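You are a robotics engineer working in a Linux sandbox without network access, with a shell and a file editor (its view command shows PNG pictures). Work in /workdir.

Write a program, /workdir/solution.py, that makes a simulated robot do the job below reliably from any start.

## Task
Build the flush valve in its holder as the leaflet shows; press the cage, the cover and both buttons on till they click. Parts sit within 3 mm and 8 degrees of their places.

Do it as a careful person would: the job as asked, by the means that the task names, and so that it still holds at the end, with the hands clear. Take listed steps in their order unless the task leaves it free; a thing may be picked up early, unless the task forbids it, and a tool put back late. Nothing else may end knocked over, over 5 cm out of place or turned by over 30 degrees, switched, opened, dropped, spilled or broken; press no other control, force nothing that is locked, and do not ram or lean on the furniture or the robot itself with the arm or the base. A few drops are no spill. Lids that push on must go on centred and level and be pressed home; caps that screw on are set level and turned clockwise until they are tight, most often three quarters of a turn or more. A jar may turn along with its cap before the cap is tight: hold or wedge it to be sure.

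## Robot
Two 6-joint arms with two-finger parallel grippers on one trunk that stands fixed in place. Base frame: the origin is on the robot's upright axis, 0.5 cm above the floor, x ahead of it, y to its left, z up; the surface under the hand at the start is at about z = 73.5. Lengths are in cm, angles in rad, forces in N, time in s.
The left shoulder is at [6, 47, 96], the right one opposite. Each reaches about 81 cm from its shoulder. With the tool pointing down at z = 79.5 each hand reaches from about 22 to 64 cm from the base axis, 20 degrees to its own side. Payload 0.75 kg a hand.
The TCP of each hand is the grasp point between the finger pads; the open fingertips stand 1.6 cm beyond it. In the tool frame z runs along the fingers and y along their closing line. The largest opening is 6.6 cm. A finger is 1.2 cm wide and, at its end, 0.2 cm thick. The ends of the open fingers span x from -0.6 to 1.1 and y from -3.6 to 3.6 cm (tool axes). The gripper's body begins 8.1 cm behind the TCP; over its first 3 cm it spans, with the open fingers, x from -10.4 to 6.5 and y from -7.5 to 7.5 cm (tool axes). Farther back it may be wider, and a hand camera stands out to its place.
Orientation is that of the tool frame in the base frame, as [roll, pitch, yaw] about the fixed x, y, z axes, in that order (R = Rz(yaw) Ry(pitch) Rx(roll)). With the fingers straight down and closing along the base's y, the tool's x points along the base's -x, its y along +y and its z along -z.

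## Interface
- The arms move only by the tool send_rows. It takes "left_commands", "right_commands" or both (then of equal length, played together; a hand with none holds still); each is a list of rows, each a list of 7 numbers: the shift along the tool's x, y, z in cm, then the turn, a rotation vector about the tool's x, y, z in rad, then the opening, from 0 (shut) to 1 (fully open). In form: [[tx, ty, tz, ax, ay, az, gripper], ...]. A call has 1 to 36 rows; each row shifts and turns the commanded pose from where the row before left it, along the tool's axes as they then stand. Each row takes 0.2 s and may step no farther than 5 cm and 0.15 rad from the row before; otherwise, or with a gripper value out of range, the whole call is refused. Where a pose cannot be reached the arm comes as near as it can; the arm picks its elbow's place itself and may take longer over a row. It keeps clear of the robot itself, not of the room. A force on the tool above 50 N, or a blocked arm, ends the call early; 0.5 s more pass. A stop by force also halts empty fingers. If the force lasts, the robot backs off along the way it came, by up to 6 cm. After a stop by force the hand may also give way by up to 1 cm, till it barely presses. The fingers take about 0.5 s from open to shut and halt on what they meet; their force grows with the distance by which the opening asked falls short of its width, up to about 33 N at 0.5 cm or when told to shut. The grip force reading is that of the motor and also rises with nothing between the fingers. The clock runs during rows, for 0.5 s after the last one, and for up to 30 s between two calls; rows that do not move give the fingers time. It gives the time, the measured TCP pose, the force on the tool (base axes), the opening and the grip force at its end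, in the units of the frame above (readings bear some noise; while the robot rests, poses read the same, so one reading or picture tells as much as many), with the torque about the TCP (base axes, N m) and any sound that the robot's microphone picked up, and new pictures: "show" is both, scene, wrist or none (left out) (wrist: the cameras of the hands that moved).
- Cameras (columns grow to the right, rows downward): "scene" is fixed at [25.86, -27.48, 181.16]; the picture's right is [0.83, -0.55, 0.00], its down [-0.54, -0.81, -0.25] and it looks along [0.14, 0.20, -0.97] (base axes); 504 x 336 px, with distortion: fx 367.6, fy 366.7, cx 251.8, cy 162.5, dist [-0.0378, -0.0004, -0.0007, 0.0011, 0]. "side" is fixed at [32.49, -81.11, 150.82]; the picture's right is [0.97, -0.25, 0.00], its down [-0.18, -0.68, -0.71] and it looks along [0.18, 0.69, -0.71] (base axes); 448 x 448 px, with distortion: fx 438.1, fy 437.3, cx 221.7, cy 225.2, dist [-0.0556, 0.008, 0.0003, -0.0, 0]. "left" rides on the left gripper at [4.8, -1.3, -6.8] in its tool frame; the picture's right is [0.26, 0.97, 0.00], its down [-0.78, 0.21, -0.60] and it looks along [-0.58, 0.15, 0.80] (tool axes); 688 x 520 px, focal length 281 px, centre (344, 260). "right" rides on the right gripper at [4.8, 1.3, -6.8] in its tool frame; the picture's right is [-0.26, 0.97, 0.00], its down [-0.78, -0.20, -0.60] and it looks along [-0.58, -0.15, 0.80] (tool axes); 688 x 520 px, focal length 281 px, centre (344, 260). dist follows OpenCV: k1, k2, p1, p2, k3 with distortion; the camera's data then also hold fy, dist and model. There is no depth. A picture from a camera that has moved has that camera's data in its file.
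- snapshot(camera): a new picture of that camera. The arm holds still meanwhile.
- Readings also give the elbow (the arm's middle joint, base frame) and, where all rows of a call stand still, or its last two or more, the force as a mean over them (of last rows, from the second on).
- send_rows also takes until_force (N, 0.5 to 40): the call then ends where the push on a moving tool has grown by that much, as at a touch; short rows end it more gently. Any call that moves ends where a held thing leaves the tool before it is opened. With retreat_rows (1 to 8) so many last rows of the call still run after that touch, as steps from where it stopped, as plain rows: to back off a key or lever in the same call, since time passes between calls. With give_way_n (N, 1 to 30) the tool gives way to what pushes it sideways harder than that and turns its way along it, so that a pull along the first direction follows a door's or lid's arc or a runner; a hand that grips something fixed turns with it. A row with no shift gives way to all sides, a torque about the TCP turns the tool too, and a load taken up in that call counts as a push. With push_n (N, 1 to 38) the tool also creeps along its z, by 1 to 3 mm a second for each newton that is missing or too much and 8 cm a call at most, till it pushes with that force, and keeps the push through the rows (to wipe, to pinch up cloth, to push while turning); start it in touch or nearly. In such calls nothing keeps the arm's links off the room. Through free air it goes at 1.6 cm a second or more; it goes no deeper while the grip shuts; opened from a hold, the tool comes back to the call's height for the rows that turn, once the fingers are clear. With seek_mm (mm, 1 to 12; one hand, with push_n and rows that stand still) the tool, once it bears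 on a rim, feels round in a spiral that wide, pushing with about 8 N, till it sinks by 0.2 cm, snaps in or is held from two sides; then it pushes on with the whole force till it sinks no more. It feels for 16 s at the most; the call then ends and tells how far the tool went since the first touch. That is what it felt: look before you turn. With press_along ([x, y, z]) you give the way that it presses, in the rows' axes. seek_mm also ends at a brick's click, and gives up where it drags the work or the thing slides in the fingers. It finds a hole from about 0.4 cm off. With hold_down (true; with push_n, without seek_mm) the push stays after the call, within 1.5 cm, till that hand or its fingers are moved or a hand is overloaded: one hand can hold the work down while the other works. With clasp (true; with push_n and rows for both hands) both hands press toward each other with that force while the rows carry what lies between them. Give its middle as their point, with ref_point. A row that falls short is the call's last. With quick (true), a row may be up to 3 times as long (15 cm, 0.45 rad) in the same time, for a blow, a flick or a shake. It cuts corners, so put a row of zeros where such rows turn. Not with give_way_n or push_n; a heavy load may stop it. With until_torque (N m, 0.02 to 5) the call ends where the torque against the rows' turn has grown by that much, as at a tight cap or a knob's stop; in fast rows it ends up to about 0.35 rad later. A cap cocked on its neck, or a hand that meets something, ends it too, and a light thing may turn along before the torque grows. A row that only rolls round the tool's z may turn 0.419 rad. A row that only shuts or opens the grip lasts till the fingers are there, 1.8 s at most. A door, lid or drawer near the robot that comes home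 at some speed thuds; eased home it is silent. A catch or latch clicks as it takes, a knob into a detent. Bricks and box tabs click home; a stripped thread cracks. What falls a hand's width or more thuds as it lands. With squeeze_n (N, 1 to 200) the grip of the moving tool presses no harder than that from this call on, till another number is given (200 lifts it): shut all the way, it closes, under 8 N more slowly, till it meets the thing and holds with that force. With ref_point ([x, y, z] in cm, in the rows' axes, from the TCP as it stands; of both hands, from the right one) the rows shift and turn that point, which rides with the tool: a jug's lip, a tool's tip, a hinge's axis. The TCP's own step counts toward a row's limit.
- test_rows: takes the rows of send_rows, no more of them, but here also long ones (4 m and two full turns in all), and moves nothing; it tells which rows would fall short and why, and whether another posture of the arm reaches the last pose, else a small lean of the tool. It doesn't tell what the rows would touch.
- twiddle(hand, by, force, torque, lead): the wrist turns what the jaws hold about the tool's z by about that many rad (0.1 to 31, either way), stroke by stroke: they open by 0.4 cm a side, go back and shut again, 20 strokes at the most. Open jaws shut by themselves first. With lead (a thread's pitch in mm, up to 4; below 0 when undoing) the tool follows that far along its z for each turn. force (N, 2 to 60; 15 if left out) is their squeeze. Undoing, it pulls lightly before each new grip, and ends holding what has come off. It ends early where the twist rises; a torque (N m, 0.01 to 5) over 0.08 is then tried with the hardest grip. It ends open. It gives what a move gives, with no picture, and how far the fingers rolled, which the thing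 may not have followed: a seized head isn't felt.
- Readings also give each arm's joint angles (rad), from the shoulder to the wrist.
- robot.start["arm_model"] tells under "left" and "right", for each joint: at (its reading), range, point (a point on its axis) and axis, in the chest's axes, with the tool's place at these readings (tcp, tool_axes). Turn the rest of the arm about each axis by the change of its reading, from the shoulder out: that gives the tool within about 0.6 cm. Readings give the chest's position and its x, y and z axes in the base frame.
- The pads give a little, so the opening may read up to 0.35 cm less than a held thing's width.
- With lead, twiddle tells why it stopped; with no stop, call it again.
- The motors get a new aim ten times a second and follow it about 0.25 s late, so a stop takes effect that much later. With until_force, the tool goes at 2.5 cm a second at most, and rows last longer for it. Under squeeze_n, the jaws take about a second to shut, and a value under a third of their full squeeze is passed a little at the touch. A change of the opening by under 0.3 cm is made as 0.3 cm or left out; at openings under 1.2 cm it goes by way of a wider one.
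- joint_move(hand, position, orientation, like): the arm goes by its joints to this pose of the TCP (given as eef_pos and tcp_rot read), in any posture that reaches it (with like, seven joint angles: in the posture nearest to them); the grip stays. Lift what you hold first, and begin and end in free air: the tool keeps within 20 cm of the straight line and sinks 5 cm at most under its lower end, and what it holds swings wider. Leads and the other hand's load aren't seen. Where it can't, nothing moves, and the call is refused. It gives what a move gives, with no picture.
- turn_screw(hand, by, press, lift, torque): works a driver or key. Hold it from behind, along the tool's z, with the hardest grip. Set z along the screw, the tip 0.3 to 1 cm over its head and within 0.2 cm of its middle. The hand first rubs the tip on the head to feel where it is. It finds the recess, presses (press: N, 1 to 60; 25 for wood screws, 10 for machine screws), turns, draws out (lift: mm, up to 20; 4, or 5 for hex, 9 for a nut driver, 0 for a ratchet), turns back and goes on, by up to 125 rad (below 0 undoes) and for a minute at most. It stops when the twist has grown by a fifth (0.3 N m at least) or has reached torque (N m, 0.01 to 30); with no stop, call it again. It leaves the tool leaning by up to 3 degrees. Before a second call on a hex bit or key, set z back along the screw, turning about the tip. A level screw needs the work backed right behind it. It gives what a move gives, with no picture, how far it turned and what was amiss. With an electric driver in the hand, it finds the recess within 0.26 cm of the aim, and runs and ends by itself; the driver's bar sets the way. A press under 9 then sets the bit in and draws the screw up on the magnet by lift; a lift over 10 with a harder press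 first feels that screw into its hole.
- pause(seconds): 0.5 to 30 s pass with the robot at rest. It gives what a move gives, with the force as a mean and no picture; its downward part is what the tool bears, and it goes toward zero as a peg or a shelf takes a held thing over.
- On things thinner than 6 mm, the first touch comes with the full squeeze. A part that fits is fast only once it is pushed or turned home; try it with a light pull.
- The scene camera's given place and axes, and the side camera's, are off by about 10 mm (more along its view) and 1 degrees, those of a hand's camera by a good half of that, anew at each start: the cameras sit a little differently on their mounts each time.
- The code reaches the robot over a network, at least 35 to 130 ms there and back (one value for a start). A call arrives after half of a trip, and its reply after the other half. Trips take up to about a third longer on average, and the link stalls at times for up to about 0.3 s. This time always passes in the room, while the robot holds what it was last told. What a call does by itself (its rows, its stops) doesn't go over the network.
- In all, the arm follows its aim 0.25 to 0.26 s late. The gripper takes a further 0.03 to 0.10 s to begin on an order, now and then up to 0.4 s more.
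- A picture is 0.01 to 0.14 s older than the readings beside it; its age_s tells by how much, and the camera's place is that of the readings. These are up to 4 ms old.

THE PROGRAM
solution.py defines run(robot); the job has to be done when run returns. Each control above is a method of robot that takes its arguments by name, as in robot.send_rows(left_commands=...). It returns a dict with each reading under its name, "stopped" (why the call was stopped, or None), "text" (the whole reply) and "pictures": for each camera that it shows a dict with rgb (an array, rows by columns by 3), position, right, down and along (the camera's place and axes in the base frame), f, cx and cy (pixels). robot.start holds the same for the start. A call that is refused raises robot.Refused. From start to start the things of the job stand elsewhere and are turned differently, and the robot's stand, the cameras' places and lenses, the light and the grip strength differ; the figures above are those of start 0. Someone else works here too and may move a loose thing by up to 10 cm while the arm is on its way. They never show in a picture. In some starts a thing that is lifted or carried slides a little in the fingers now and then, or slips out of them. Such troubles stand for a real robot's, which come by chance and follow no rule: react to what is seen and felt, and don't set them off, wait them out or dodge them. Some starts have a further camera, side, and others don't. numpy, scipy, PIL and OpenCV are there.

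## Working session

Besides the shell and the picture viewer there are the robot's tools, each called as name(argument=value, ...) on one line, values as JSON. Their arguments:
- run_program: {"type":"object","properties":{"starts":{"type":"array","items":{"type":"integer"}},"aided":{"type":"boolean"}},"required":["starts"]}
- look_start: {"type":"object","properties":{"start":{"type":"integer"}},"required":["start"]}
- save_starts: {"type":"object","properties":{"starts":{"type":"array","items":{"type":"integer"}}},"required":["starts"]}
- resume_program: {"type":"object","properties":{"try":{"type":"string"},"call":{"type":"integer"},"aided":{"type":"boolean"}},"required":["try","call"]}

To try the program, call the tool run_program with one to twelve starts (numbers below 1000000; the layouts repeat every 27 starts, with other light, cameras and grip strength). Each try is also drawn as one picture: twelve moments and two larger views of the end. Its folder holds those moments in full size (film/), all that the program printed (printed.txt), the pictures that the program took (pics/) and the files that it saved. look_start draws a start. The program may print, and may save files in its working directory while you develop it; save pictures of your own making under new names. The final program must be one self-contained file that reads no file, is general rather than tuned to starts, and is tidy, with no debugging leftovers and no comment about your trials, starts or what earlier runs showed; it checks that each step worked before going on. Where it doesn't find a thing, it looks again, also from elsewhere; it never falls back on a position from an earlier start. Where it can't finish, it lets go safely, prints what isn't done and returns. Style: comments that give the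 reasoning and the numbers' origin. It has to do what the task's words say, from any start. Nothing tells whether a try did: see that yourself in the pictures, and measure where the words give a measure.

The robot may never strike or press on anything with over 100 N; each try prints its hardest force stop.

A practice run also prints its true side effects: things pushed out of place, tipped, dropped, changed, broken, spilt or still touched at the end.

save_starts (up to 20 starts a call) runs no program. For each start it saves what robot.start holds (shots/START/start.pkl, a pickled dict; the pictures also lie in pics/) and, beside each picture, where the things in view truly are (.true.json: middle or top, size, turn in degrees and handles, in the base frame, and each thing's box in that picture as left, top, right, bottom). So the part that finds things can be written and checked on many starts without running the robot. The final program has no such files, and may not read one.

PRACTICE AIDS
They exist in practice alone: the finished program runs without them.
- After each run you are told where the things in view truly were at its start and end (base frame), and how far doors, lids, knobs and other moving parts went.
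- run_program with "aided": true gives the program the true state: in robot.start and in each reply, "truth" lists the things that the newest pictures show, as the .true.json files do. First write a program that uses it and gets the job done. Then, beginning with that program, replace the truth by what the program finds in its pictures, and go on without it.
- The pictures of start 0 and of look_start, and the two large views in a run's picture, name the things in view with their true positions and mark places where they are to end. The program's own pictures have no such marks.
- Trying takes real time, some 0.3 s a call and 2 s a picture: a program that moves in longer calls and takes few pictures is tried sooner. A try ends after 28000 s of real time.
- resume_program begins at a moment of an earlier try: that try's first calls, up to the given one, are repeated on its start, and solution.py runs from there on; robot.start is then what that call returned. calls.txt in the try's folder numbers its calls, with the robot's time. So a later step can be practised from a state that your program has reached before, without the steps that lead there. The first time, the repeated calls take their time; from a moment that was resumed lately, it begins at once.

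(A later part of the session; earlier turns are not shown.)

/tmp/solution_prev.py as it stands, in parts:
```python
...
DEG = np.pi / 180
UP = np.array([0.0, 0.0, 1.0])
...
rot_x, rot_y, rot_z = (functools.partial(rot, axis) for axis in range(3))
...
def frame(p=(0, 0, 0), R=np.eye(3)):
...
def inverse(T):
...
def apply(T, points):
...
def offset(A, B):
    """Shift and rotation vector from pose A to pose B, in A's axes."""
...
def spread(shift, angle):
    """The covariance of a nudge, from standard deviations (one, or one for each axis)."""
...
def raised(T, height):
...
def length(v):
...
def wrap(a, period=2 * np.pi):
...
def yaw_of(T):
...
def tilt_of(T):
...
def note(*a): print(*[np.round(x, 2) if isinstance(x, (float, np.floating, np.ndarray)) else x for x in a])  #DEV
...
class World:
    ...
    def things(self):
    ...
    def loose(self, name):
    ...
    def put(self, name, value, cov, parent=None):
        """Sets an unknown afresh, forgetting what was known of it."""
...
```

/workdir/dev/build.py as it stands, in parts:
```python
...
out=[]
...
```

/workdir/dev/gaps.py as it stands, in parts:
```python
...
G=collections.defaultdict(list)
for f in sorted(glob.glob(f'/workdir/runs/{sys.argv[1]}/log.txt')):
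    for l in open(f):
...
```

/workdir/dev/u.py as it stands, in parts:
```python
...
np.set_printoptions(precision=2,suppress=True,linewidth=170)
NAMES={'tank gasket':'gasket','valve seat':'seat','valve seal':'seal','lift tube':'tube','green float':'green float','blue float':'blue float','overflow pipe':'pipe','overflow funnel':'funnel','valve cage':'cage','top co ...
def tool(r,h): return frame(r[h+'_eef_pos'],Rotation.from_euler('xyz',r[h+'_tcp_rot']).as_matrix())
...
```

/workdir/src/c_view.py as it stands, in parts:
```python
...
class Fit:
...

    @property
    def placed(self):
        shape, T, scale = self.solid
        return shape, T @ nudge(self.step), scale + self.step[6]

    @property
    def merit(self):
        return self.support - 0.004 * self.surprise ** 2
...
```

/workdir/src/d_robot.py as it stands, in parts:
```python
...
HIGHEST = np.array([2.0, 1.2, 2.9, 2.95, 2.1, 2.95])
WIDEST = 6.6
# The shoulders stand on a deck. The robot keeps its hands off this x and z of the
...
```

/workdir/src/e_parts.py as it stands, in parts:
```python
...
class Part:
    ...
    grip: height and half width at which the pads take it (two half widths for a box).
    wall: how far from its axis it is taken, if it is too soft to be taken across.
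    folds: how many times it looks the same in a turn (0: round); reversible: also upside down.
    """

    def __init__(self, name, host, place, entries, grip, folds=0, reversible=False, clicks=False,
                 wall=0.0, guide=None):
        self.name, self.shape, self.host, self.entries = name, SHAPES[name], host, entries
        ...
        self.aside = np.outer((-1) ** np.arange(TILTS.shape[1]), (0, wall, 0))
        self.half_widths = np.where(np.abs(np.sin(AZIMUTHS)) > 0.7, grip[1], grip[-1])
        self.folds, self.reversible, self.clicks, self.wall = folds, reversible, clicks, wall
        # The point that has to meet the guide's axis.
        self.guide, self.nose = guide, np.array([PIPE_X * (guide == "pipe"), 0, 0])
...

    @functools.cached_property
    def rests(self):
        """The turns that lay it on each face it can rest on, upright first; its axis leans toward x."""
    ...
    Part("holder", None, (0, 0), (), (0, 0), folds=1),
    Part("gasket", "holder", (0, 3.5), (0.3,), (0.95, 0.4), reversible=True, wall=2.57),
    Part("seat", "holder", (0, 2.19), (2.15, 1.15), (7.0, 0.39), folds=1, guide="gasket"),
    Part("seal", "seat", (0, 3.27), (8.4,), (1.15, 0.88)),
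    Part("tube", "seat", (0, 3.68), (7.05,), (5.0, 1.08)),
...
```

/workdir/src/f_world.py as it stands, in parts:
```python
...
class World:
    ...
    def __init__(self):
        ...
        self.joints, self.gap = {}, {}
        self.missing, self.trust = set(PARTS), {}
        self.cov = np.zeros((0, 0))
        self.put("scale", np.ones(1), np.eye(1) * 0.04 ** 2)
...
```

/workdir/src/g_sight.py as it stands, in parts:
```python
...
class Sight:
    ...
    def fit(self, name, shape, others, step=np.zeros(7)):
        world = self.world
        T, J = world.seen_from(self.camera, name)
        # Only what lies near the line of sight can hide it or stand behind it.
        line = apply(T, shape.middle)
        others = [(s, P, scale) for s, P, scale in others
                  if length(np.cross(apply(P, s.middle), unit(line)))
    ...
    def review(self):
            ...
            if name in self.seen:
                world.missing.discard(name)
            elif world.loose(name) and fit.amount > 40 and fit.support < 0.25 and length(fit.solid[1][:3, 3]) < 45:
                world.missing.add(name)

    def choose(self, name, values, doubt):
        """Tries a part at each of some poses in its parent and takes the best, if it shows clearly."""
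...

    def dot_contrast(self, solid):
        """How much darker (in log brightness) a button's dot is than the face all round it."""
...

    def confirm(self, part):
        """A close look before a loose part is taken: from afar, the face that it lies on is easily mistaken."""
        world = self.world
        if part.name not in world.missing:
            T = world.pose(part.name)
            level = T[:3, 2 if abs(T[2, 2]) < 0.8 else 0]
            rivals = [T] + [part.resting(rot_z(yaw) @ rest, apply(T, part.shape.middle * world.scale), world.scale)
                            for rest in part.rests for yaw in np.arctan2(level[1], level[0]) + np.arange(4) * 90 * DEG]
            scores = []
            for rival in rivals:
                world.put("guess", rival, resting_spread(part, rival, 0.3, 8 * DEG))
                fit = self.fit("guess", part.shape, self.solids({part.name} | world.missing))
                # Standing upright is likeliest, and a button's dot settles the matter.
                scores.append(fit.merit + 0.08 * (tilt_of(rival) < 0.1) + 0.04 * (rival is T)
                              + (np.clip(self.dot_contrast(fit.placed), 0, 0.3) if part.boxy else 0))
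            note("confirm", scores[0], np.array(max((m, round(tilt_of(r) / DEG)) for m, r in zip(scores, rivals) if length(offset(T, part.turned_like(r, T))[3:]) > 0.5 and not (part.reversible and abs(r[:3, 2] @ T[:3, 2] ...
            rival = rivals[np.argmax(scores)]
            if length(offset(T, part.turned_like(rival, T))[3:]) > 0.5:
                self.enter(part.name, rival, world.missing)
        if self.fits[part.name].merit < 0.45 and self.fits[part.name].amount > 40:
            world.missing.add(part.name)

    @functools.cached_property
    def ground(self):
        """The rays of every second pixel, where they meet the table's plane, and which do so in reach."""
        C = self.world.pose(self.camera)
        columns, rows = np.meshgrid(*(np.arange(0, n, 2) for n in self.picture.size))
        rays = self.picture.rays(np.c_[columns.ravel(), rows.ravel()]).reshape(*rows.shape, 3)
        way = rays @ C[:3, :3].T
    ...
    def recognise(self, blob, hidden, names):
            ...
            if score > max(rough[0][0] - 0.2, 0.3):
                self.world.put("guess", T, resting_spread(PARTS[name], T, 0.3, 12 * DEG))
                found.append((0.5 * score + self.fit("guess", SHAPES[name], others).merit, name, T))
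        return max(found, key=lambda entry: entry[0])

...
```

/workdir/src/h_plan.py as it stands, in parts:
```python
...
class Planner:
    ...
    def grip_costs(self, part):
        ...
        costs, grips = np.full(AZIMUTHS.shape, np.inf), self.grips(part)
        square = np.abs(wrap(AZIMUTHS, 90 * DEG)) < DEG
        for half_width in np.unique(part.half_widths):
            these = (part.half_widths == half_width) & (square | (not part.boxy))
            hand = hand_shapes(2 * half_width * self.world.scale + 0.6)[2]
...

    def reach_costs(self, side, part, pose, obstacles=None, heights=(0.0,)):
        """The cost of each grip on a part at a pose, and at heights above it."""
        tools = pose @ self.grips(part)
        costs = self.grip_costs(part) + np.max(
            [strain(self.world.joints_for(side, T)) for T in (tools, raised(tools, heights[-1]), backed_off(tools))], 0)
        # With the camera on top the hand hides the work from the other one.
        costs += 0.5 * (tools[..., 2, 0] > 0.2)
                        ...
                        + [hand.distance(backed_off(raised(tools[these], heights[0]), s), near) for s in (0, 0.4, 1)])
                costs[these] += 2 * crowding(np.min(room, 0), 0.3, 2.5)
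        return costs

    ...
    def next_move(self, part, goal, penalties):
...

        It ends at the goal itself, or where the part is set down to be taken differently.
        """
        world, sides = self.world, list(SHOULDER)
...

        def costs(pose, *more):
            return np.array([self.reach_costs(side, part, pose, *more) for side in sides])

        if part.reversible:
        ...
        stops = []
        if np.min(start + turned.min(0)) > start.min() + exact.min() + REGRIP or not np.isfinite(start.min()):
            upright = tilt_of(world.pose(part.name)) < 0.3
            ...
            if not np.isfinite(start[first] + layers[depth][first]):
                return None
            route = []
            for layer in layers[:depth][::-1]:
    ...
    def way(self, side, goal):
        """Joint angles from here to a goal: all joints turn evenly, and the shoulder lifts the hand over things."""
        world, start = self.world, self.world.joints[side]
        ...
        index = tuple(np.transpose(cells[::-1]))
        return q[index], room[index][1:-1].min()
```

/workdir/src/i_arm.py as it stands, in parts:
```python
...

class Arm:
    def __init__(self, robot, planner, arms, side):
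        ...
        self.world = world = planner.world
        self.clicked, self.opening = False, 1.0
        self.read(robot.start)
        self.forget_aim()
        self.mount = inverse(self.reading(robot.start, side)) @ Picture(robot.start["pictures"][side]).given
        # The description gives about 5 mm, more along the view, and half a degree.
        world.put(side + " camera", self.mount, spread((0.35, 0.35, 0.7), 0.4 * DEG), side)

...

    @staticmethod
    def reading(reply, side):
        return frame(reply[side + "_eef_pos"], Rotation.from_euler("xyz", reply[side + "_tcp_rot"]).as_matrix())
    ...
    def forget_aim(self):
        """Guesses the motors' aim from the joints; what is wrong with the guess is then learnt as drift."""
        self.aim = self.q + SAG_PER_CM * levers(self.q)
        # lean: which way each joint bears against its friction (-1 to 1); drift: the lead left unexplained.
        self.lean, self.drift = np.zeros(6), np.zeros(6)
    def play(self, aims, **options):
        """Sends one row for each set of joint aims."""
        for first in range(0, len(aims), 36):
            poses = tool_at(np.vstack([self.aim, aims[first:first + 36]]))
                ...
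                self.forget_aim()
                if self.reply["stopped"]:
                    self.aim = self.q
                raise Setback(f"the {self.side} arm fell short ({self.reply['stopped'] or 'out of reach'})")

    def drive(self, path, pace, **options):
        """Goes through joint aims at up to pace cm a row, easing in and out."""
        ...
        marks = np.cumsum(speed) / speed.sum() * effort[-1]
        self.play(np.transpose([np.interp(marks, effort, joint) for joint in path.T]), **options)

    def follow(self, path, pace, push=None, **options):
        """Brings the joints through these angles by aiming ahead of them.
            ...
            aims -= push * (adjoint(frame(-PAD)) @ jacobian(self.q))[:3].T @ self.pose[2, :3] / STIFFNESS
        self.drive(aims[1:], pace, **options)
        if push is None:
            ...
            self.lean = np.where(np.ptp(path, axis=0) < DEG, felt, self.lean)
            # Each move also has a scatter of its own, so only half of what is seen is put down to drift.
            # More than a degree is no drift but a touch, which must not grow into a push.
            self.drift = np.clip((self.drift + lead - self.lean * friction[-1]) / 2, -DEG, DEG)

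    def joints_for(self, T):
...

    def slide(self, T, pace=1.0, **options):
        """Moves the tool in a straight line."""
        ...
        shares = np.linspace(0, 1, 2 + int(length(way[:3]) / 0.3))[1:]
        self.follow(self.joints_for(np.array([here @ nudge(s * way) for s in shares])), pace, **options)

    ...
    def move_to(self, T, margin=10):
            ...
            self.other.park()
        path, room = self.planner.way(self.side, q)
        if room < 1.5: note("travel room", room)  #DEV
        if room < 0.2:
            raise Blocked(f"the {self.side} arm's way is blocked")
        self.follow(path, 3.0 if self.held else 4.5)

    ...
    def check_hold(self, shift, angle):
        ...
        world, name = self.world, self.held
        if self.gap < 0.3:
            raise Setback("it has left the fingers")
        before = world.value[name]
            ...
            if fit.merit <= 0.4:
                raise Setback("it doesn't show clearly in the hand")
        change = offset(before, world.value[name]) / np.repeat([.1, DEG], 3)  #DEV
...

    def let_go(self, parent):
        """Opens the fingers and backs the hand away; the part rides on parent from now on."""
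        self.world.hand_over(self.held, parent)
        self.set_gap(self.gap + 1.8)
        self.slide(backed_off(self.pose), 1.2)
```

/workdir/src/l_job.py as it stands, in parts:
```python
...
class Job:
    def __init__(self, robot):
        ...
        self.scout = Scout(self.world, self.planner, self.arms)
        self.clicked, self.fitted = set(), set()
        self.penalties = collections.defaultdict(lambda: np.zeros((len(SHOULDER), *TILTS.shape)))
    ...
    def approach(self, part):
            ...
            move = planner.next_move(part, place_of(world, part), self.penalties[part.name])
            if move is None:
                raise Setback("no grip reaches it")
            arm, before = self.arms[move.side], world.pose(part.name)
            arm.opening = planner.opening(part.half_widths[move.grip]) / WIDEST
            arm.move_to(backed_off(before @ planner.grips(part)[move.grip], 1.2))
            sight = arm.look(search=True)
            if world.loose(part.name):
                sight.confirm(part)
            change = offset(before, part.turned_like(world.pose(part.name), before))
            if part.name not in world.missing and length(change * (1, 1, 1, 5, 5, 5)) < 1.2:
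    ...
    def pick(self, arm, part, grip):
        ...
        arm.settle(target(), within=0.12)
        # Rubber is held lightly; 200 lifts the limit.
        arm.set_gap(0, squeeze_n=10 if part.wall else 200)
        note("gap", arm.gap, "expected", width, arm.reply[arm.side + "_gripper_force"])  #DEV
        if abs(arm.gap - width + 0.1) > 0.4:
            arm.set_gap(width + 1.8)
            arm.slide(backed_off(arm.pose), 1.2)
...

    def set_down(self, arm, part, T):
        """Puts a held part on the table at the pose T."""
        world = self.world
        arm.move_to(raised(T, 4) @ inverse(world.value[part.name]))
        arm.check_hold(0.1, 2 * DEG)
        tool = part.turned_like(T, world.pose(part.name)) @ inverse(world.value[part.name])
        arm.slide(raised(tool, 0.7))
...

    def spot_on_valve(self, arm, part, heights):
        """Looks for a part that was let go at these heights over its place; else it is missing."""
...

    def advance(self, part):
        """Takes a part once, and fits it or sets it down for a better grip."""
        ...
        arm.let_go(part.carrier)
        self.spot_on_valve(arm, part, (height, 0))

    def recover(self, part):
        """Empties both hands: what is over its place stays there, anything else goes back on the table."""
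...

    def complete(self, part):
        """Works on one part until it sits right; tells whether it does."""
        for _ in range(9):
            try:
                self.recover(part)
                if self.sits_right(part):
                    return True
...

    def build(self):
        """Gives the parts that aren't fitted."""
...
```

```bash
cd /workdir && cat > /tmp/t.py <<'E'
from u import *
for d in sorted(glob.glob('runs/01[56]*')):
    S,C=pickle.load(open(d+'/log.pkl','rb'))
    for n,k,kw,r in C:
        t=r.get('text','')
        if 'out of reach' in t or r.get('stopped'):
            print(d[5:],n,[l for l in t.split('\n') if not l.startswith(('left_','right_','chest','time','truth'))][0][:520])
E
dev/py /tmp/t.py; dev/tr 016_start31 cage | cut -c1-900
```

```text
015_start0 462 right joints allow a turn about the tool's z of: [4.712, -1.222]
016_start3 112 right joints allow a turn about the tool's z of: [4.712, -1.222]
016_start3 252 left joints allow a turn about the tool's z of: [1.047, -4.887]
016_start3 312 left joints allow a turn about the tool's z of: [3.491, -2.618]
016_start31 212 right hand out of reach, approached as far as the arm can: row 4 (row 4: joint 2 at its end (1 is at the shoulder); short by 0.4 cm and 0.0 rad)
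016_start31 392 right joints allow a turn about the tool's z of: [3.316, -2.618]
016_start34 118 right joints allow a turn about the tool's z of: [3.142, -2.967]
start31 @352 plan:right 115 s1 0.01 3.72 355:moved True 0. 0. 0. 0. 0. 0. plan:right 85 s0 0.25 1.71 367:SETBACK cage it isn't between the fingers plan:right 110 s1 0.00 3.71 379:SETBACK cage it isn't between the fingers plan:right 110 s1 0.08 3.78 392:!! {'stopped': 'stopped in row 13 (right hand): the force on 392:SETBACK cage the right arm fell short (stopped in row 13 (ri plan:right 125 s1 0.43 3.73 393:SETBACK cage the right arm's way is blocked plan:right 125 s1 0.43 3.73 393:SETBACK cage the right arm's way is blocked plan:right 125 s1 0.43 3.73 393:SETBACK cage the right arm's way is blocked plan:right 125 s1 0.43 3.73 393:SETBACK cage the right arm's way is blocked plan:right 125 s1 0.43 3.73 393:SETBACK cage the right arm's way is blocked plan:right 125 s1 0.43 3.73 393:SETBACK cage the right arm's way is blocked
```

```bash
cd /workdir && for a in "015_start0 440 520" "016_start3 100 135" "016_start3 240 275" "016_start3 300 340"; do echo $a; dev/lg $a | grep -E "settle|plan|!!" | sed 's/settle.*drift//' | cut -c1-60 | head -9; done; cat > /tmp/t.py <<'E'
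from u import *
r=pickle.load(open('shots/0/start.pkl','rb'))
m=r['arm_model']['right'];print([ (j['at'],j['range']) for j in (m['joints'] if 'joints' in m else m)], r['right_joint angles'], joints_for(inverse(SHOULDER['right'])@tool(r,'right')))
d,S,C=load_run('015_start0');print([c[3]['stopped'] for c in C if c[0]==462])
E
dev/py /tmp/t.py
```

```text
015_start0 440 520
444  [0. 2.8 1.9 0.8 -0.3 0.3]
454  [-0.4 3.8 3.2 0.3 -0.9 0.8]
461  [-0.6 5.8 3.6 -0.2 -0.7 1.6]
462 !! {'stopped': 'stopped in row 4 (right hand): the force
466 plan cover right tilt 20 stops 0 costs 1.98 2.17
471  [0. -0.2 -0.4 -0.1 0. 0.1]
473  [0. -0.1 -0.6 0. 0.2 0.2]
504 !! {'heard': 'snap'}
511 plan funnel right tilt 10 stops 0 costs 0.00 0.58
016_start3 100 135
104 plan seal right tilt 45 stops 0 costs 0.32 3.12
109  [0.1 -0.1 -0.2 -0.1 0.1 0.4]
111  [0.1 -0. -0.3 -0.1 0.1 0.2]
112 !! {'stopped': 'stopped in row 1 (right hand): the force
112 plan seal right tilt 45 stops 0 costs 1.38 3.04
118  [0. 1. 0.2 -0.4 0.1 0.4]
123  [-0. 1. 0.4 -0.4 0.3 0.3]
016_start3 240 275
240  [0. -1. 1. -1. -0.9 0.8]
252 !! {'stopped': 'stopped in row 7 (left hand): the held t
256 plan seal left tilt 30 stops 0 costs 0.00 2.57
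260  [-0. 0.9 0.4 0.5 0. 0. ]
263  [0. 0.8 0.3 0.5 -0. -0.1]
016_start3 300 340
303  [-0.1 1. 0.2 0.1 0.5 0.2]
312 !! {'stopped': 'stopped in row 6 (left hand): the held t
316 plan seal left tilt 35 stops 0 costs 1.97 2.54
320  [-0.1 0.8 0.9 0.4 0. -0.1]
325  [-0. 0.7 1. 0.3 -0.5 -0.2]Traceback (most recent call last):
  File "/tmp/t.py", line 3, in <module>
    m=r['arm_model']['right'];print([ (j['at'],j['range']) for j in (m['joints'] if 'joints' in m else m)], r['right_joint angles'], joints_for(inverse(SHOULDER['right'])@tool(r,'right')))
                                       ~^^^^^^
TypeError: string indices must be integers, not 'str'
```

```bash
cd /workdir && cat > /tmp/t.py <<'E'
from u import *
r=pickle.load(open('shots/0/start.pkl','rb'))
print(str(r['arm_model'])[:900])
for d in sorted(glob.glob('runs/01[56]*')):
    S,C=pickle.load(open(d+'/log.pkl','rb'));w=world_of(S[-1]);T=w.pose('holder');print(d[9:],T[:2,3].round(0),round(yaw_of(T)/DEG),end='; ')
print()
for d in sorted(glob.glob('runs/01[56]*')):
    print(d[9:],*[' '.join(l.split()[-8:]).replace('tilt ','').replace('costs ','').replace('stops ','s') for l in open(d+'/log.txt') if 'plan small' in l][-1:],end='; ')
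E
dev/py /tmp/t.py
```

```text
{'left': {'at': [1.05802, 0.32219, 0.0, 1.07914, 0.0007, 1.76418, 1.05418], 'range': [[-3.05433, 3.05433], [-1.81514, 1.22173], [0.0, 0.0], [0.03491, 3.10669], [-3.05433, 3.05433], [-1.8326, 2.19911], [-3.05433, 3.05433]], 'point': [[6.0, 47.0, -4.8], [6.0, 47.0, 0.0], [6.0, 47.0, 0.0], [13.43, 33.8, 26.57], [23.1, 16.62, 29.95], [27.94, 8.03, 31.63], [27.81, 8.25, 21.16]], 'axis': [[0.0, 0.0, -1.0], [0.8714, 0.4906, 0.0], [0.0, 0.0, 0.0], [0.8714, 0.4906, 0.0], [-0.4835, 0.8589, -0.1687], [0.8715, 0.4905, -0.0007], [0.0122, -0.0204, 0.9997]], 'slides': [False, False, False, False, False, False, False], 'tcp': [27.7, 8.44, 11.66], 'tool_axes': [[-0.9999, 0.0031, 0.0115], [0.0034, 0.9998, 0.0204], [-0.0115, 0.0204, -0.9997]]}, 'right': {'at': [0.88209, 0.15202, 0.0, 1.41162, -0.0007, 1.60099, 0.88069], 'range': [[-3.05433, 3.05433], [-1.81514, 1.22173], [0.0, 0.0], [0.03491, 3.10669], [-3
start0 [49. -7.] -86; start10 [48.  2.] -87; start2 [48. -4.] -93; start5 [47. 10.] -83; start6 [50. -4.] -94; start28 [48. -0.] -88; start3 [54.  7.] -96; start31 [46. -1.] -91; start34 [49.  3.] -88; start35 [50.  2.] -86; start38 [49. 11.] -86; start39 [52.  8.] -87; start40 [48.  6.] -92; start9 [52.  4.] -89; 
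start0 right 20 s0 0.16 2.76; start10 left 35 s0 0.00 2.42; start2 right 25 s0 0.47 2.93; start5 left 25 s0 0.00 2.31; start6 right 20 s0 0.29 2.94; start28 right 25 s0 0.36 3.31; start3; start31; start34; start35; start38; start39 left 30 s0 0.00 2.44; start40 left 25 s0 0.07 2.41; start9 left 40 s0 0.04 2.96; 
```

```bash
cd /workdir && cat > /tmp/e.py <<'E'
from ed import *
# seal squeeze, off-square widths
rep('e_','''    wall: how far from its axis it is taken, if it is too soft to be taken across.
''','''    wall: how far from its axis it is taken, if it is too soft to be taken across.
    squeeze: the grip's force in N; rubber is held lightly so that it stays round, 200 is no limit.
''','''                 wall=0.0, guide=None):''','''                 wall=0.0, guide=None, squeeze=200):''',
'''        self.half_widths = np.where(np.abs(np.sin(AZIMUTHS)) > 0.7, grip[1], grip[-1])
        self.folds, self.reversible, self.clicks, self.wall = folds, reversible, clicks, wall
''','''        across_box = np.round(grip[1] * np.abs(np.sin(AZIMUTHS)) + grip[-1] * np.abs(np.cos(AZIMUTHS)), 2)
        self.half_widths = np.where(self.boxy, across_box, grip[1])
        self.askew = self.boxy * np.round(np.abs(wrap(AZIMUTHS, 90 * DEG)), 2)
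        self.folds, self.reversible, self.clicks, self.squeeze = folds, reversible, clicks, squeeze
''','reversible=True, wall=2.57)','reversible=True, wall=2.57, squeeze=10)','(8.4,), (1.15, 0.88))','(8.4,), (1.15, 0.88), squeeze=7)')
rep('d_','''WIDEST = 6.6''','''# A motor's aim may lie beyond these, up to the joint's true end.
AIM_RANGE = (-3.04, -1.8, CRANK + 4 * DEG, -3.04, 2 * DEG, -3.04), (3.04, 1.218, 3.1, 3.04, 2.19, 3.04)
WIDEST = 6.6''')
rep('h_','''        square = np.abs(wrap(AZIMUTHS, 90 * DEG)) < DEG
''','','''(part.half_widths == half_width) & (square | (not part.boxy))''','''part.half_widths == half_width''',
'''    def reach_costs(self, side, part, pose, obstacles=None, heights=(0.0,)):
        """The cost of each grip on a part at a pose, and at heights above it."""
        tools = pose @ self.grips(part)
        costs = self.grip_costs(part) + np.max(
            [strain(self.world.joints_for(side, T)) for T in (tools, raised(tools, heights[-1]), backed_off(tools))], 0)
''','''    def reach_costs(self, side, part, pose, obstacles=None, heights=(0.0,), askew=False):
        """The cost of each grip on a part at a pose, and at heights above it; askew allows any grip on a box."""
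        tools = pose @ self.grips(part)
        costs = self.grip_costs(part) + np.max(
            [strain(self.world.joints_for(side, T)) for T in (tools, raised(tools, heights[-1]), backed_off(tools))], 0)
        costs += 3 * part.askew + part.half_widths if askew else np.where(part.askew, np.inf, 0)
''',
'''                costs[these] += 2 * crowding(np.min(room, 0), 0.3, 2.5)
''','''                costs[these] += 2.5 * crowding(np.min(room, 0), 0, 2.5) + 12 * crowding(np.min(room, 0), 0, 0.4)
''',
'''        It ends at the goal itself, or where the part is set down to be taken differently.
''','''        It ends at the goal itself, or where the part is set down to be taken differently. If no
        way is found, any grip will do to fetch the part nearer; that leg's end is left open.
''',
'''        def costs(pose, *more):
            return np.array([self.reach_costs(side, part, pose, *more) for side in sides])
''','''        def costs(pose, *more, **options):
            return np.array([self.reach_costs(side, part, pose, *more, **options) for side in sides])
''',
'''        if np.min(start + turned.min(0)) > start.min() + exact.min() + REGRIP or not np.isfinite(start.min()):''',
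'''        if np.min(start + turned.min(0)) > start.min() + exact.min() + REGRIP:''',
'''                return None
            route = []''','''                start = costs(world.pose(part.name), obstacles, askew=True) + penalties
                side, *grip = np.unravel_index(start.argmin(), start.shape)
                note("plan", part.name, sides[side], "askew", AZIMUTHS[tuple(grip)] / DEG, "tilt", TILTS[tuple(grip)] / DEG, start.min(), exact.min())  #DEV
                return Move(sides[side], tuple(grip), None, False) if np.isfinite(start.min()) else None
            route = []''',
'''        return q[index], room[index][1:-1].min()''','''        # It may begin or end in a tight spot, as long as that doesn't get tighter.
        room, tight = room[index], room[index] < 0.2
        excused = [np.cumprod(tight[::way] & (room[::way] > room[::way][0] - 0.5))[::way] for way in (1, -1)]
        if room.min() < 1.5: note("travel room", room.min(), room[0], room[-1])  #DEV
        return None if np.any(tight & ~np.any(excused, 0)) else q[index]''',
'''        """Joint angles from here to a goal: all joints turn evenly, and the shoulder lifts the hand over things."""''',
'''        """Joint angles from here to a goal, if it is free: all turn evenly, and the shoulder lifts the hand over things."""''')
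rep('i_','''        """Guesses the motors' aim from the joints; what is wrong with the guess is then learnt as drift."""
        self.aim = self.q + SAG_PER_CM * levers(self.q)
''','''        """Guesses the motors' aim from the joints; the next two trips through free air will correct it."""
        self.aim, self.unsure = self.q + SAG_PER_CM * levers(self.q), 2
''','''        for first in range(0, len(aims), 36):''','''        aims = np.clip(aims, *AIM_RANGE)
        for first in range(0, len(aims), 36):''',
'''                if self.reply["stopped"]:
                    self.aim = self.q
''','',
'''    def follow(self, path, pace, push=None, **options):''','''    def follow(self, path, pace, push=None, trip=False):''',
'''        self.drive(aims[1:], pace, **options)''','''        self.drive(aims[1:], pace)''',
'''    def drive(self, path, pace, **options):''','''    def drive(self, path, pace):''',
'''for joint in path.T]), **options)''','''for joint in path.T]))''',
'''            # Each move also has a scatter of its own, so only half of what is seen is put down to drift.
            # More than a degree is no drift but a touch, which must not grow into a push.
            self.drift = np.clip((self.drift + lead - self.lean * friction[-1]) / 2, -DEG, DEG)
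''','''            unexplained = lead - self.lean * friction[-1]
            if trip and self.unsure:
                note("   aim", unexplained / DEG)  #DEV
                self.aim, self.drift, self.unsure = self.aim - unexplained, np.zeros(6), self.unsure - 1
            else:
                # Each move also has a scatter of its own, so only half of what is seen is put down to drift.
                # More than a degree is no drift but a touch, which must not grow into a push.
                self.drift = np.clip((self.drift + unexplained) / 2, -DEG, DEG)
''','''    def slide(self, T, pace=1.0, **options):''','''    def slide(self, T, pace=1.0, push=None):''','''for s in shares])), pace, **options)''','''for s in shares])), pace, push)''',
'''        path, room = self.planner.way(self.side, q)
        if room < 1.5: note("travel room", room)  #DEV
        if room < 0.2:''','''        path = self.planner.way(self.side, q)
        if path is None:''','''        self.follow(path, 3.0 if self.held else 4.5)''','''        self.follow(path, 3.0 if self.held else 4.5, trip=True)''')
E
dev/py /tmp/e.py; cat > /tmp/t.py <<'E'
from u import *
d,S,C=load_run('016_start3');pl=planner_of(S);w=pl.world
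for name in ('cage','small button'):
    for n,p in list(PARTS.items())[1:]:
        if n==name: break
        w.put(n,inverse(w.pose('holder'))@w.pose(p.host)@frame(p.place*w.scale),np.eye(6),'holder')
    t=time.time();p=PARTS[name];print(pl.next_move(p,w.pose(p.host)@frame(p.place*w.scale),0),time.time()-t)
w.value['left offsets']*=0;w.value['right offsets']*=0
for x,y,yaw in [(44,0,-90),(55,0,-90),(56,0,-80),(56,-10,-100),(56,12,-80),(56,12,-100),(56,-10,-80),(44,-10,-100),(44,12,-80)]:
    for n in list(PARTS)[1:]: w.value.pop(n,None)
    w.put('holder',frame((x,y,0),rot_z(yaw*DEG)),np.eye(6));o=[]
    for n,p in list(PARTS.items())[1:]:
        goal=w.pose(p.host)@frame(p.place*w.scale)
        o.append('/'.join(f"{pl.reach_costs(s,p,goal,pl.obstacles(),np.linspace(.8,p.entries[0]+2.5,3)).min():.1f}" for s in SHOULDER))
        w.put(n,inverse(w.pose('holder'))@goal,np.eye(6),'holder')
    print(x,y,yaw,*o)
E
dev/py /tmp/t.py
```

```text
plan cage right tilt 50 stops 0 costs 4.34 2.51
Move(side='right', grip=(np.int64(7), np.int64(46)), end=array([[ 1.  ,  0.1 , -0.  , 54.24],
       [-0.1 ,  1.  , -0.  ,  7.22],
       [ 0.  ,  0.  ,  1.  ,  4.65],
       [ 0.  ,  0.  ,  0.  ,  1.  ]]), final=True) 0.1133568286895752
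plan small button right askew 60.0 tilt 45.0 4.55 2.67
Move(side='right', grip=(np.int64(6), np.int64(45)), end=None, final=False) 0.22398900985717773
44 0 -90 0.9/0.9 0.0/0.0 1.6/1.6 1.3/1.3 0.9/1.0 0.9/0.9 0.9/0.9 1.2/0.2 1.0/1.1 0.3/0.3 1.1/1.2 1.5/1.6
55 0 -90 1.1/1.1 0.0/0.0 1.6/1.6 1.3/1.3 1.0/1.0 0.9/0.9 1.0/1.0 9.2/0.2 1.1/1.1 0.4/0.3 1.1/1.6 2.7/inf
56 0 -80 1.1/1.1 0.0/0.0 1.6/1.6 1.3/1.3 1.0/1.0 0.9/0.9 0.9/0.9 9.1/0.2 1.1/1.1 0.4/0.3 1.1/1.6 2.2/inf
56 -10 -100 inf/1.0 0.8/0.0 3.1/1.6 1.8/1.3 2.0/1.0 1.4/0.9 1.3/0.9 inf/0.2 1.3/1.1 1.7/0.3 inf/1.2 inf/1.7
56 12 -80 0.9/inf 0.0/1.9 1.6/inf 1.3/2.6 0.9/inf 0.9/2.3 0.9/2.0 1.3/0.9 1.0/inf 0.3/0.4 1.1/inf 1.5/inf
56 12 -100 0.9/inf 0.0/1.9 1.6/inf 1.3/2.6 0.9/inf 0.9/2.3 1.0/2.0 1.5/0.3 1.0/1.8 0.3/0.4 1.1/inf 1.9/inf
56 -10 -80 inf/1.0 0.8/0.0 3.1/1.6 1.8/1.3 2.0/0.9 1.4/0.9 1.3/0.9 inf/0.2 1.3/1.0 inf/0.3 1.6/1.7 inf/7.8
44 -10 -100 1.1/0.8 0.0/0.0 1.6/1.6 1.3/1.3 1.0/1.0 0.9/0.9 0.9/0.8 9.5/0.2 1.1/0.9 0.4/0.3 1.1/1.2 2.8/1.5
44 12 -80 0.8/1.1 0.0/0.0 1.6/1.6 1.3/1.3 1.0/1.0 0.9/1.0 0.8/1.0 0.4/0.2 0.9/1.1 0.3/0.4 1.1/2.6 1.4/inf
```

```bash
cd /workdir && cat > /tmp/e.py <<'E'
from ed import *
between('g_','    def choose(','    def dot_contrast','''    def guess(self, name, T, doubt, others, parent=None):
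        """Tries a part at a pose, without learning from it."""
        self.world.put("guess", T, doubt, parent)
        return self.fit("guess", SHAPES[name], others)

''')
rep('g_','''            scores = []
''','''            scores, others = [], self.solids({part.name} | world.missing)
''','''                world.put("guess", rival, resting_spread(part, rival, 0.3, 8 * DEG))
                fit = self.fit("guess", part.shape, self.solids({part.name} | world.missing))
''','''                fit = self.guess(part.name, rival, resting_spread(part, rival, 0.3, 8 * DEG), others)
''','''                self.world.put("guess", T, resting_spread(PARTS[name], T, 0.3, 12 * DEG))
                found.append((0.5 * score + self.fit("guess", SHAPES[name], others).merit, name, T))
''','''                fit = self.guess(name, T, resting_spread(PARTS[name], T, 0.3, 12 * DEG), others)
                found.append((0.5 * score + fit.merit, name, T))
''','''                    world.missing.discard(name)
                    break
''','''                    world.missing.discard(name)
                    self.confirm(PARTS[name])
                    break
''','''            note("confirm", scores[0]''','''            if np.argmax(scores) and scores[0] < max(scores) - 0.03: note("confirm", part.name, tilt_of(T) / DEG, scores[0]''')
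rep('i_','''        self.clicked, self.opening = False, 1.0
''','''        self.clicked, self.opening, self.width = False, 1.0, np.inf
''','''    @staticmethod
''','''    @property
    def gripping(self):
        """Whether the fingers are still about as far apart as when they shut on the part."""
        return self.gap > max(self.width - 0.6, 0.6 * self.width)

    @staticmethod
''','''                self.forget_aim()
                raise''','''                self.forget_aim()
                if "left the tool" in self.reply["text"].split("stops so far")[0]:
                    self.width = np.inf
                raise''','''        if self.gap < 0.3:
''','''        if not self.gripping:
''','''        self.set_gap(self.gap + 1.8)
''','''        self.set_gap(max(self.gap, 1.7) + 1.8)
''')
rep('i_','''"left the tool" in self.reply["text"].split("stops so far")[0]''','''"left the tool" in str(self.reply["stopped"])''',
'''    def let_go(self, parent):
        """Opens the fingers and backs the hand away; the part rides on parent from now on."""
        self.world.hand_over(self.held, parent)
        self.set_gap(max(self.gap, 1.7) + 1.8)
''','''    def shut(self, squeeze):
        self.set_gap(0, squeeze_n=squeeze)
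        self.width, self.lost = self.gap, False

    def let_go(self, parent):
        """Opens the fingers and backs the hand away; the part rides on parent from now on."""
        self.world.hand_over(self.held, parent)
        self.set_gap(self.width + 1.8)
''','''                if "left the tool" in str(self.reply["stopped"]):
                    self.width = np.inf
''','''                self.lost |= "left the tool" in str(self.reply["stopped"])
''','''        self.clicked, self.opening, self.width = False, 1.0, np.inf
''','''        self.clicked, self.lost, self.opening, self.width = False, False, 1.0, 0.0
''','return self.gap > max(','return not self.lost and self.gap > max(')
rep('l_','''            if move is None:
                raise Setback("no grip reaches it")
''','''            if move is None:
                for arm, T in self.scout.closer(world.pose(part.name)[:3, 3], 20):
                    arm.move_to(T)
                    arm.look(search=True).confirm(part)
                raise Setback("no grip reaches it")
''','''            sight = arm.look(search=True)
            if world.loose(part.name):
                sight.confirm(part)
''','''            arm.look(search=True).confirm(part)
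''','''        # Rubber is held lightly; 200 lifts the limit.
        arm.set_gap(0, squeeze_n=10 if part.wall else 200)
''','''        arm.shut(part.squeeze)
''','''        if abs(arm.gap - width + 0.1) > 0.4:
''','''        # The pads give by up to 3.5 mm. A box that is taken askew turns toward the pads.
        if not (1.0 if part.askew[grip] else width - 0.5) < arm.gap < width + 0.3:
''','''        arm.check_hold(0.1, 2 * DEG)
        tool =''','''        with contextlib.suppress(Unclear):
            arm.check_hold(0.1, 2 * DEG)
        tool =''','''        """Puts a held part on the table at the pose T."""
        world = self.world
''','''        """Puts a held part on the table, at the pose T or wherever that is easiest."""
        world = self.world
        T = self.planner.refuge(arm.side, part) if T is None else T
''','def set_down(self, arm, part, T):','def set_down(self, arm, part, T=None):',
'''        self.clicked, self.fitted = set(), set()''','''        self.clicked = set()''')
between('l_','    def spot_on_valve','    def advance','''    def write_off(self, name):
        self.world.hand_over(name, None)
        self.world.missing.add(name)
        self.clicked.discard(name)

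    def spot_on_valve(self, part, height):
        """Looks for a part that was let go at this height over its place; it may have slid down, or fallen off."""
        world, name = self.world, part.name
        T = inverse(world.pose(part.carrier)) @ part.turned_like(place_of(world, part), world.pose(name))
        doubt = spread((0.08, 0.08, 0.2), (1.5 * DEG, 1.5 * DEG, 3 * DEG))
        world.put(name, T @ frame(height * UP), doubt, part.carrier)
        jostle(world)
        sights = [arm.look() for arm in self.arms.values()]
        if max(sight.fits[name].merit for sight in sights) < 0.6:
            poses = T @ frame(np.outer(np.r_[height, np.arange(0, part.entries[0] * world.scale + 0.4, 0.4)], UP))
            merits = np.max([[sight.guess(name, P, 4 * doubt, sight.solids({name}), part.carrier).merit for P in poses]
                             for sight in sights], 0)
            note("choose", merits * 10)  #DEV
            # Most likely it has stayed where it was.
            merits[0] += 0.1
            world.put(name, poses[merits.argmax()], 4 * doubt, part.carrier)
            if merits.max() < 0.5:
                return self.write_off(name)
            for sight in sights:
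                sight.follow(name)
        note("placed", np.array([s.fits[name].merit * 10 for s in sights]), misfit(world, part) / np.repeat([.1, DEG], 3))  #DEV

''')
rep('l_','self.spot_on_valve(arm, part, (height, 0))','self.spot_on_valve(part, height)')
between('l_','    def recover(','    def complete','''    def recover(self):
        """Empties both hands: what is on its way in stays there, anything else goes back on the table."""
        world = self.world
        for arm in self.arms.values():
            if arm.held:
                part = PARTS[arm.held]
                error = misfit(world, part)
                over_place = length(error[:2]) < 1.5
                if arm.gripping and not (over_place and error[2] < part.entries[0] * world.scale - 0.3):
                    arm.slide(raised(arm.pose, 2))
                    self.set_down(arm, part)
                elif over_place:
                    arm.let_go(part.carrier)
                    self.spot_on_valve(part, error[2])
                else:
                    arm.let_go(None)
                    self.write_off(part.name)

''')
rep('l_','''                self.recover(part)
                if self.sits''','''                self.recover()
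                if self.sits''')
between('l_','    def build(','','''    def inspect(self, parts):
        """A last look from either side at parts that are still in the open and may have been nudged."""
        world, sights = self.world, []
        for part in parts:
            world.loosen(part.name, spread(0.05, DEG))
        for arm in self.arms.values():
            post = self.planner.vantage(arm.side, world.pose("cover")[:3, 3], BESIDE_FINGERS, (20, 24), (30, 20, 40))
            if post is not None:
                arm.opening = 1.0
                arm.move_to(post, margin=4)
                sights.append(arm.look())
        for name in (part.name for part in parts):
            fits = [sight.fits[name] for sight in sights if sight.fits[name].amount > 40]
            note("inspect", name, np.array([fit.merit * 10 for fit in fits]), misfit(world, PARTS[name]) / np.repeat([.1, DEG], 3))  #DEV
            if fits and max(fit.support for fit in fits) < 0.3:
                self.write_off(name)

    def build(self, steps):
        self.scout.survey(self.robot.start)
        self.scout.find(set(PARTS))
        if "holder" in self.world.missing:
            raise Lost("the holder is nowhere to be seen")
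        if all(self.complete(part) for part in steps):
            # The funnel and the buttons are the only parts that nothing holds down.
            self.inspect(steps[-3:])
            for part in steps[-3:]:
                self.complete(part)

    def finish(self):
        """Puts down whatever is held and draws both hands back; each is tried again if it falls short."""
        for step in (self.recover, *(arm.park for arm in self.arms.values())):
            for _ in range(3):
                with contextlib.suppress(Exception):
                    step()
                    break


def run(robot):
    job, steps = Job(robot), list(PARTS.values())[1:]
    try:
        job.build(steps)
    except (Lost, Setback) as reason:
        print(f"Stopped: {reason}")
    finally:
        job.finish()
    left = [part.name for part in steps if not job.sits_right(part)]
    print("Not fitted: " + ", ".join(left) if left else "The valve is built.")
''')
rep('l_','''        for _ in range(9):
''','''        note("==", part.name)  #DEV
        for _ in range(9):
''')
rep('i_','''class Arm:''','''class Unclear(Setback):
    """A held part can't be made out."""


class Arm:''','''raise Setback("it doesn't show clearly in the hand")''','''raise Unclear("it doesn't show clearly in the hand")''')
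rep('g_','''        world = self.world
        if part.name not in world.missing:
            T = world.pose(part.name)''','''        world = self.world
        if not world.loose(part.name):
            return
        if part.name not in world.missing:
            T = world.pose(part.name)''')
E
dev/py /tmp/e.py && python3 dev/build.py && (dev/py dev/trec.py 016_start35 016_start3 & dev/py dev/trec.py 016_start39 016_start31; wait)
```

```text
2126 lines
016_start39 75 hol3 gas2 sea2 sea5 tub4 gre0 blu5 cag5 pip4 cov6 fun3 big4 sma5 []
confirm cage 89.37 0.71 [80.91 90.  ]
confirm small button 179.94 0.86 [113.87   0.  ]
016_start35 75 hol1 gas5 sea1 sea3 tub4 gre5 blu4 cag4 pip5 cov5 fun7 big3 sma4 []
016_start3 66 hol5 gas6 sea4 sea6 tub4 gre2 blu1 cag4 pip3 cov5 fun3 big3 sma4 [(22, 'big button', 7, 0, 1.04)]
confirm small button 108.99 0.88 [121.24   0.  ]
016_start31 68 hol3 gas3 sea5 sea2 tub5 gre6 blu6 cag5 pip3 cov4 fun1 big3 sma4 []
```

```bash
cd /workdir && cat > /tmp/e.py <<'E'
from ed import *
between('g_','    def confirm(','    @functools.cached_property\n    def ground','''    def confirm(self, part):
        """Checks a loose part against its look-alikes: itself on another face, or the other button."""
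        world, name = self.world, part.name
        if not world.loose(name) or name in world.missing or self.fits[name].amount < 20:
            return
        T, others = world.pose(name), self.solids({name} | world.missing)
        level = T[:3, 2 if abs(T[2, 2]) < 0.8 else 0]
        kinds = [p for p in PARTS.values() if p is part or p.boxy and part.boxy and world.loose(p.name)]
        rivals = [(kind, kind.resting(rot_z(yaw) @ rest, apply(T, part.shape.middle * world.scale), world.scale))
                  for kind in kinds for rest in kind.rests
                  for yaw in np.arctan2(level[1], level[0]) + np.arange(4) * 90 * DEG]

        def score(rival):
            kind, pose = rival
            fit = self.guess(kind.name, pose, resting_spread(kind, pose, 0.3, 8 * DEG), others)
            # Standing upright is likeliest, and a button's dot settles the matter.
            return (fit.merit + 0.08 * (tilt_of(pose) < 0.1) + 0.04 * (pose is T)
                    + (np.clip(self.dot_contrast(fit.placed), 0, 0.3) if kind.boxy else 0))

        kind, pose = max([(part, T)] + rivals, key=score)
        if kind is not part or length(offset(T, part.turned_like(pose, T))[3:]) > 0.5:
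            note("confirm", name, tilt_of(T) / DEG, score((part, T)), kind.name, tilt_of(pose) / DEG, score((kind, pose)))  #DEV
            world.missing = (world.missing | {name}) - {kind.name}
            self.enter(kind.name, pose, world.missing)
        if self.fits[name].merit < 0.45 and self.fits[name].amount > 40:
            world.missing.add(name)

''')
rep('f_','set(PARTS), {}\n','set(PARTS), dict.fromkeys(PARTS, 1.0)\n')
E
dev/py /tmp/e.py; cat > /tmp/t.py <<'E'
from u import *
import re,g_sight
g_sight.note=lambda *a:print(f"{a[3]:.2f}<{a[6]:.2f}{a[4][0]}{a[5]:.0f}",end=' ')
for d in sorted(glob.glob('runs/01[56]*')):
    L=open(d+'/log.txt').read().split('\n');S=None
    for i,l in enumerate(L):
        if l.split()[1:2]==['==']: name=l.split('== ')[1]
        if ' confirm ' in l:
            if S is None: S,C=pickle.load(open(d+'/log.pkl','rb'))
            n=int([re.search(r'#(\d+)',x) for x in L[:i] if ' #' in x][-1].group(1));other=({'big button','small button'}-{name}).pop()
            w=world_of(S[n],False);T=w.pose(name)
            if sys.argv[1]=='swap': a,b=other,name
            else: a,b=name,other
            w.put(a,T,resting_spread(PARTS[a],T,.3,.1));w.put(b,frame((0,0,0)),np.eye(6))
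            si=Sight(w,picture_of(d,S[n]),S[n]['camera'].split()[0]);si.review();print('|',round(si.fits[a].merit,2),end=' ');si.confirm(PARTS[a])
print()
E
dev/py /tmp/t.py swap > /tmp/o1 & dev/py /tmp/t.py same; wait; cat /tmp/o1;  dev/py dev/trec.py 016_start3; python3 dev/build.py
```

```text
| 0.68 | 0.46 0.52<1.13b0 | 0.67 | 0.81 | 0.6 | 0.74 | 0.72 | 0.78 | 0.85 | 0.68 | 0.68 | 0.75 | 0.72 | 0.64 | 0.82 | 0.78 | 0.88 | 0.8 | 0.77 | 0.73 | 0.76 | 0.84 | 0.69 | 0.62 | 0.75 | 0.69 | 0.81 | 0.78 | 0.76 
| 0.57 0.66<1.03b0 | 0.58 0.63<1.14b0 | 0.56 0.68<0.96b0 | 0.53 0.68<1.18s0 | 0.57 0.60<0.94b0 | 0.63 0.72<1.10b0 | 0.45 0.58<1.10s0 | 0.61 0.76<1.16s0 | 0.67 0.80<1.22b0 | 0.44 0.60<1.05s0 | 0.58 0.69<1.04b0 | 0.68 0.82<1.12b0 | 0.46 0.60<1.10s0 | 0.51 0.63<1.01s0 | 0.58 0.73<1.20b0 | 0.55 0.67<1.16s0 | 0.76 0.91<1.26b0 | 0.64 0.77<1.19s0 | 0.6 0.74<1.16b0 | 0.63 0.76<1.11b0 | 0.56 0.70<1.13b0 | 0.73 0.87<1.21b0 | 0.53 0.66<1.06s0 | 0.46 0.61<1.01s0 | 0.56 0.64<1.06b0 | 0.54 0.70<1.07s0 | 0.72 0.85<1.21b0 | 0.51 0.64<1.17s0 | 0.61 0.75<1.14s0 
016_start3 61 hol5 gas6 sea4 sea6 tub4 gre2 blu1 cag4 pip3 cov5 fun3 big3 sma4 [(22, 'big button', 7, 0, 1.04)]
2130 lines
```

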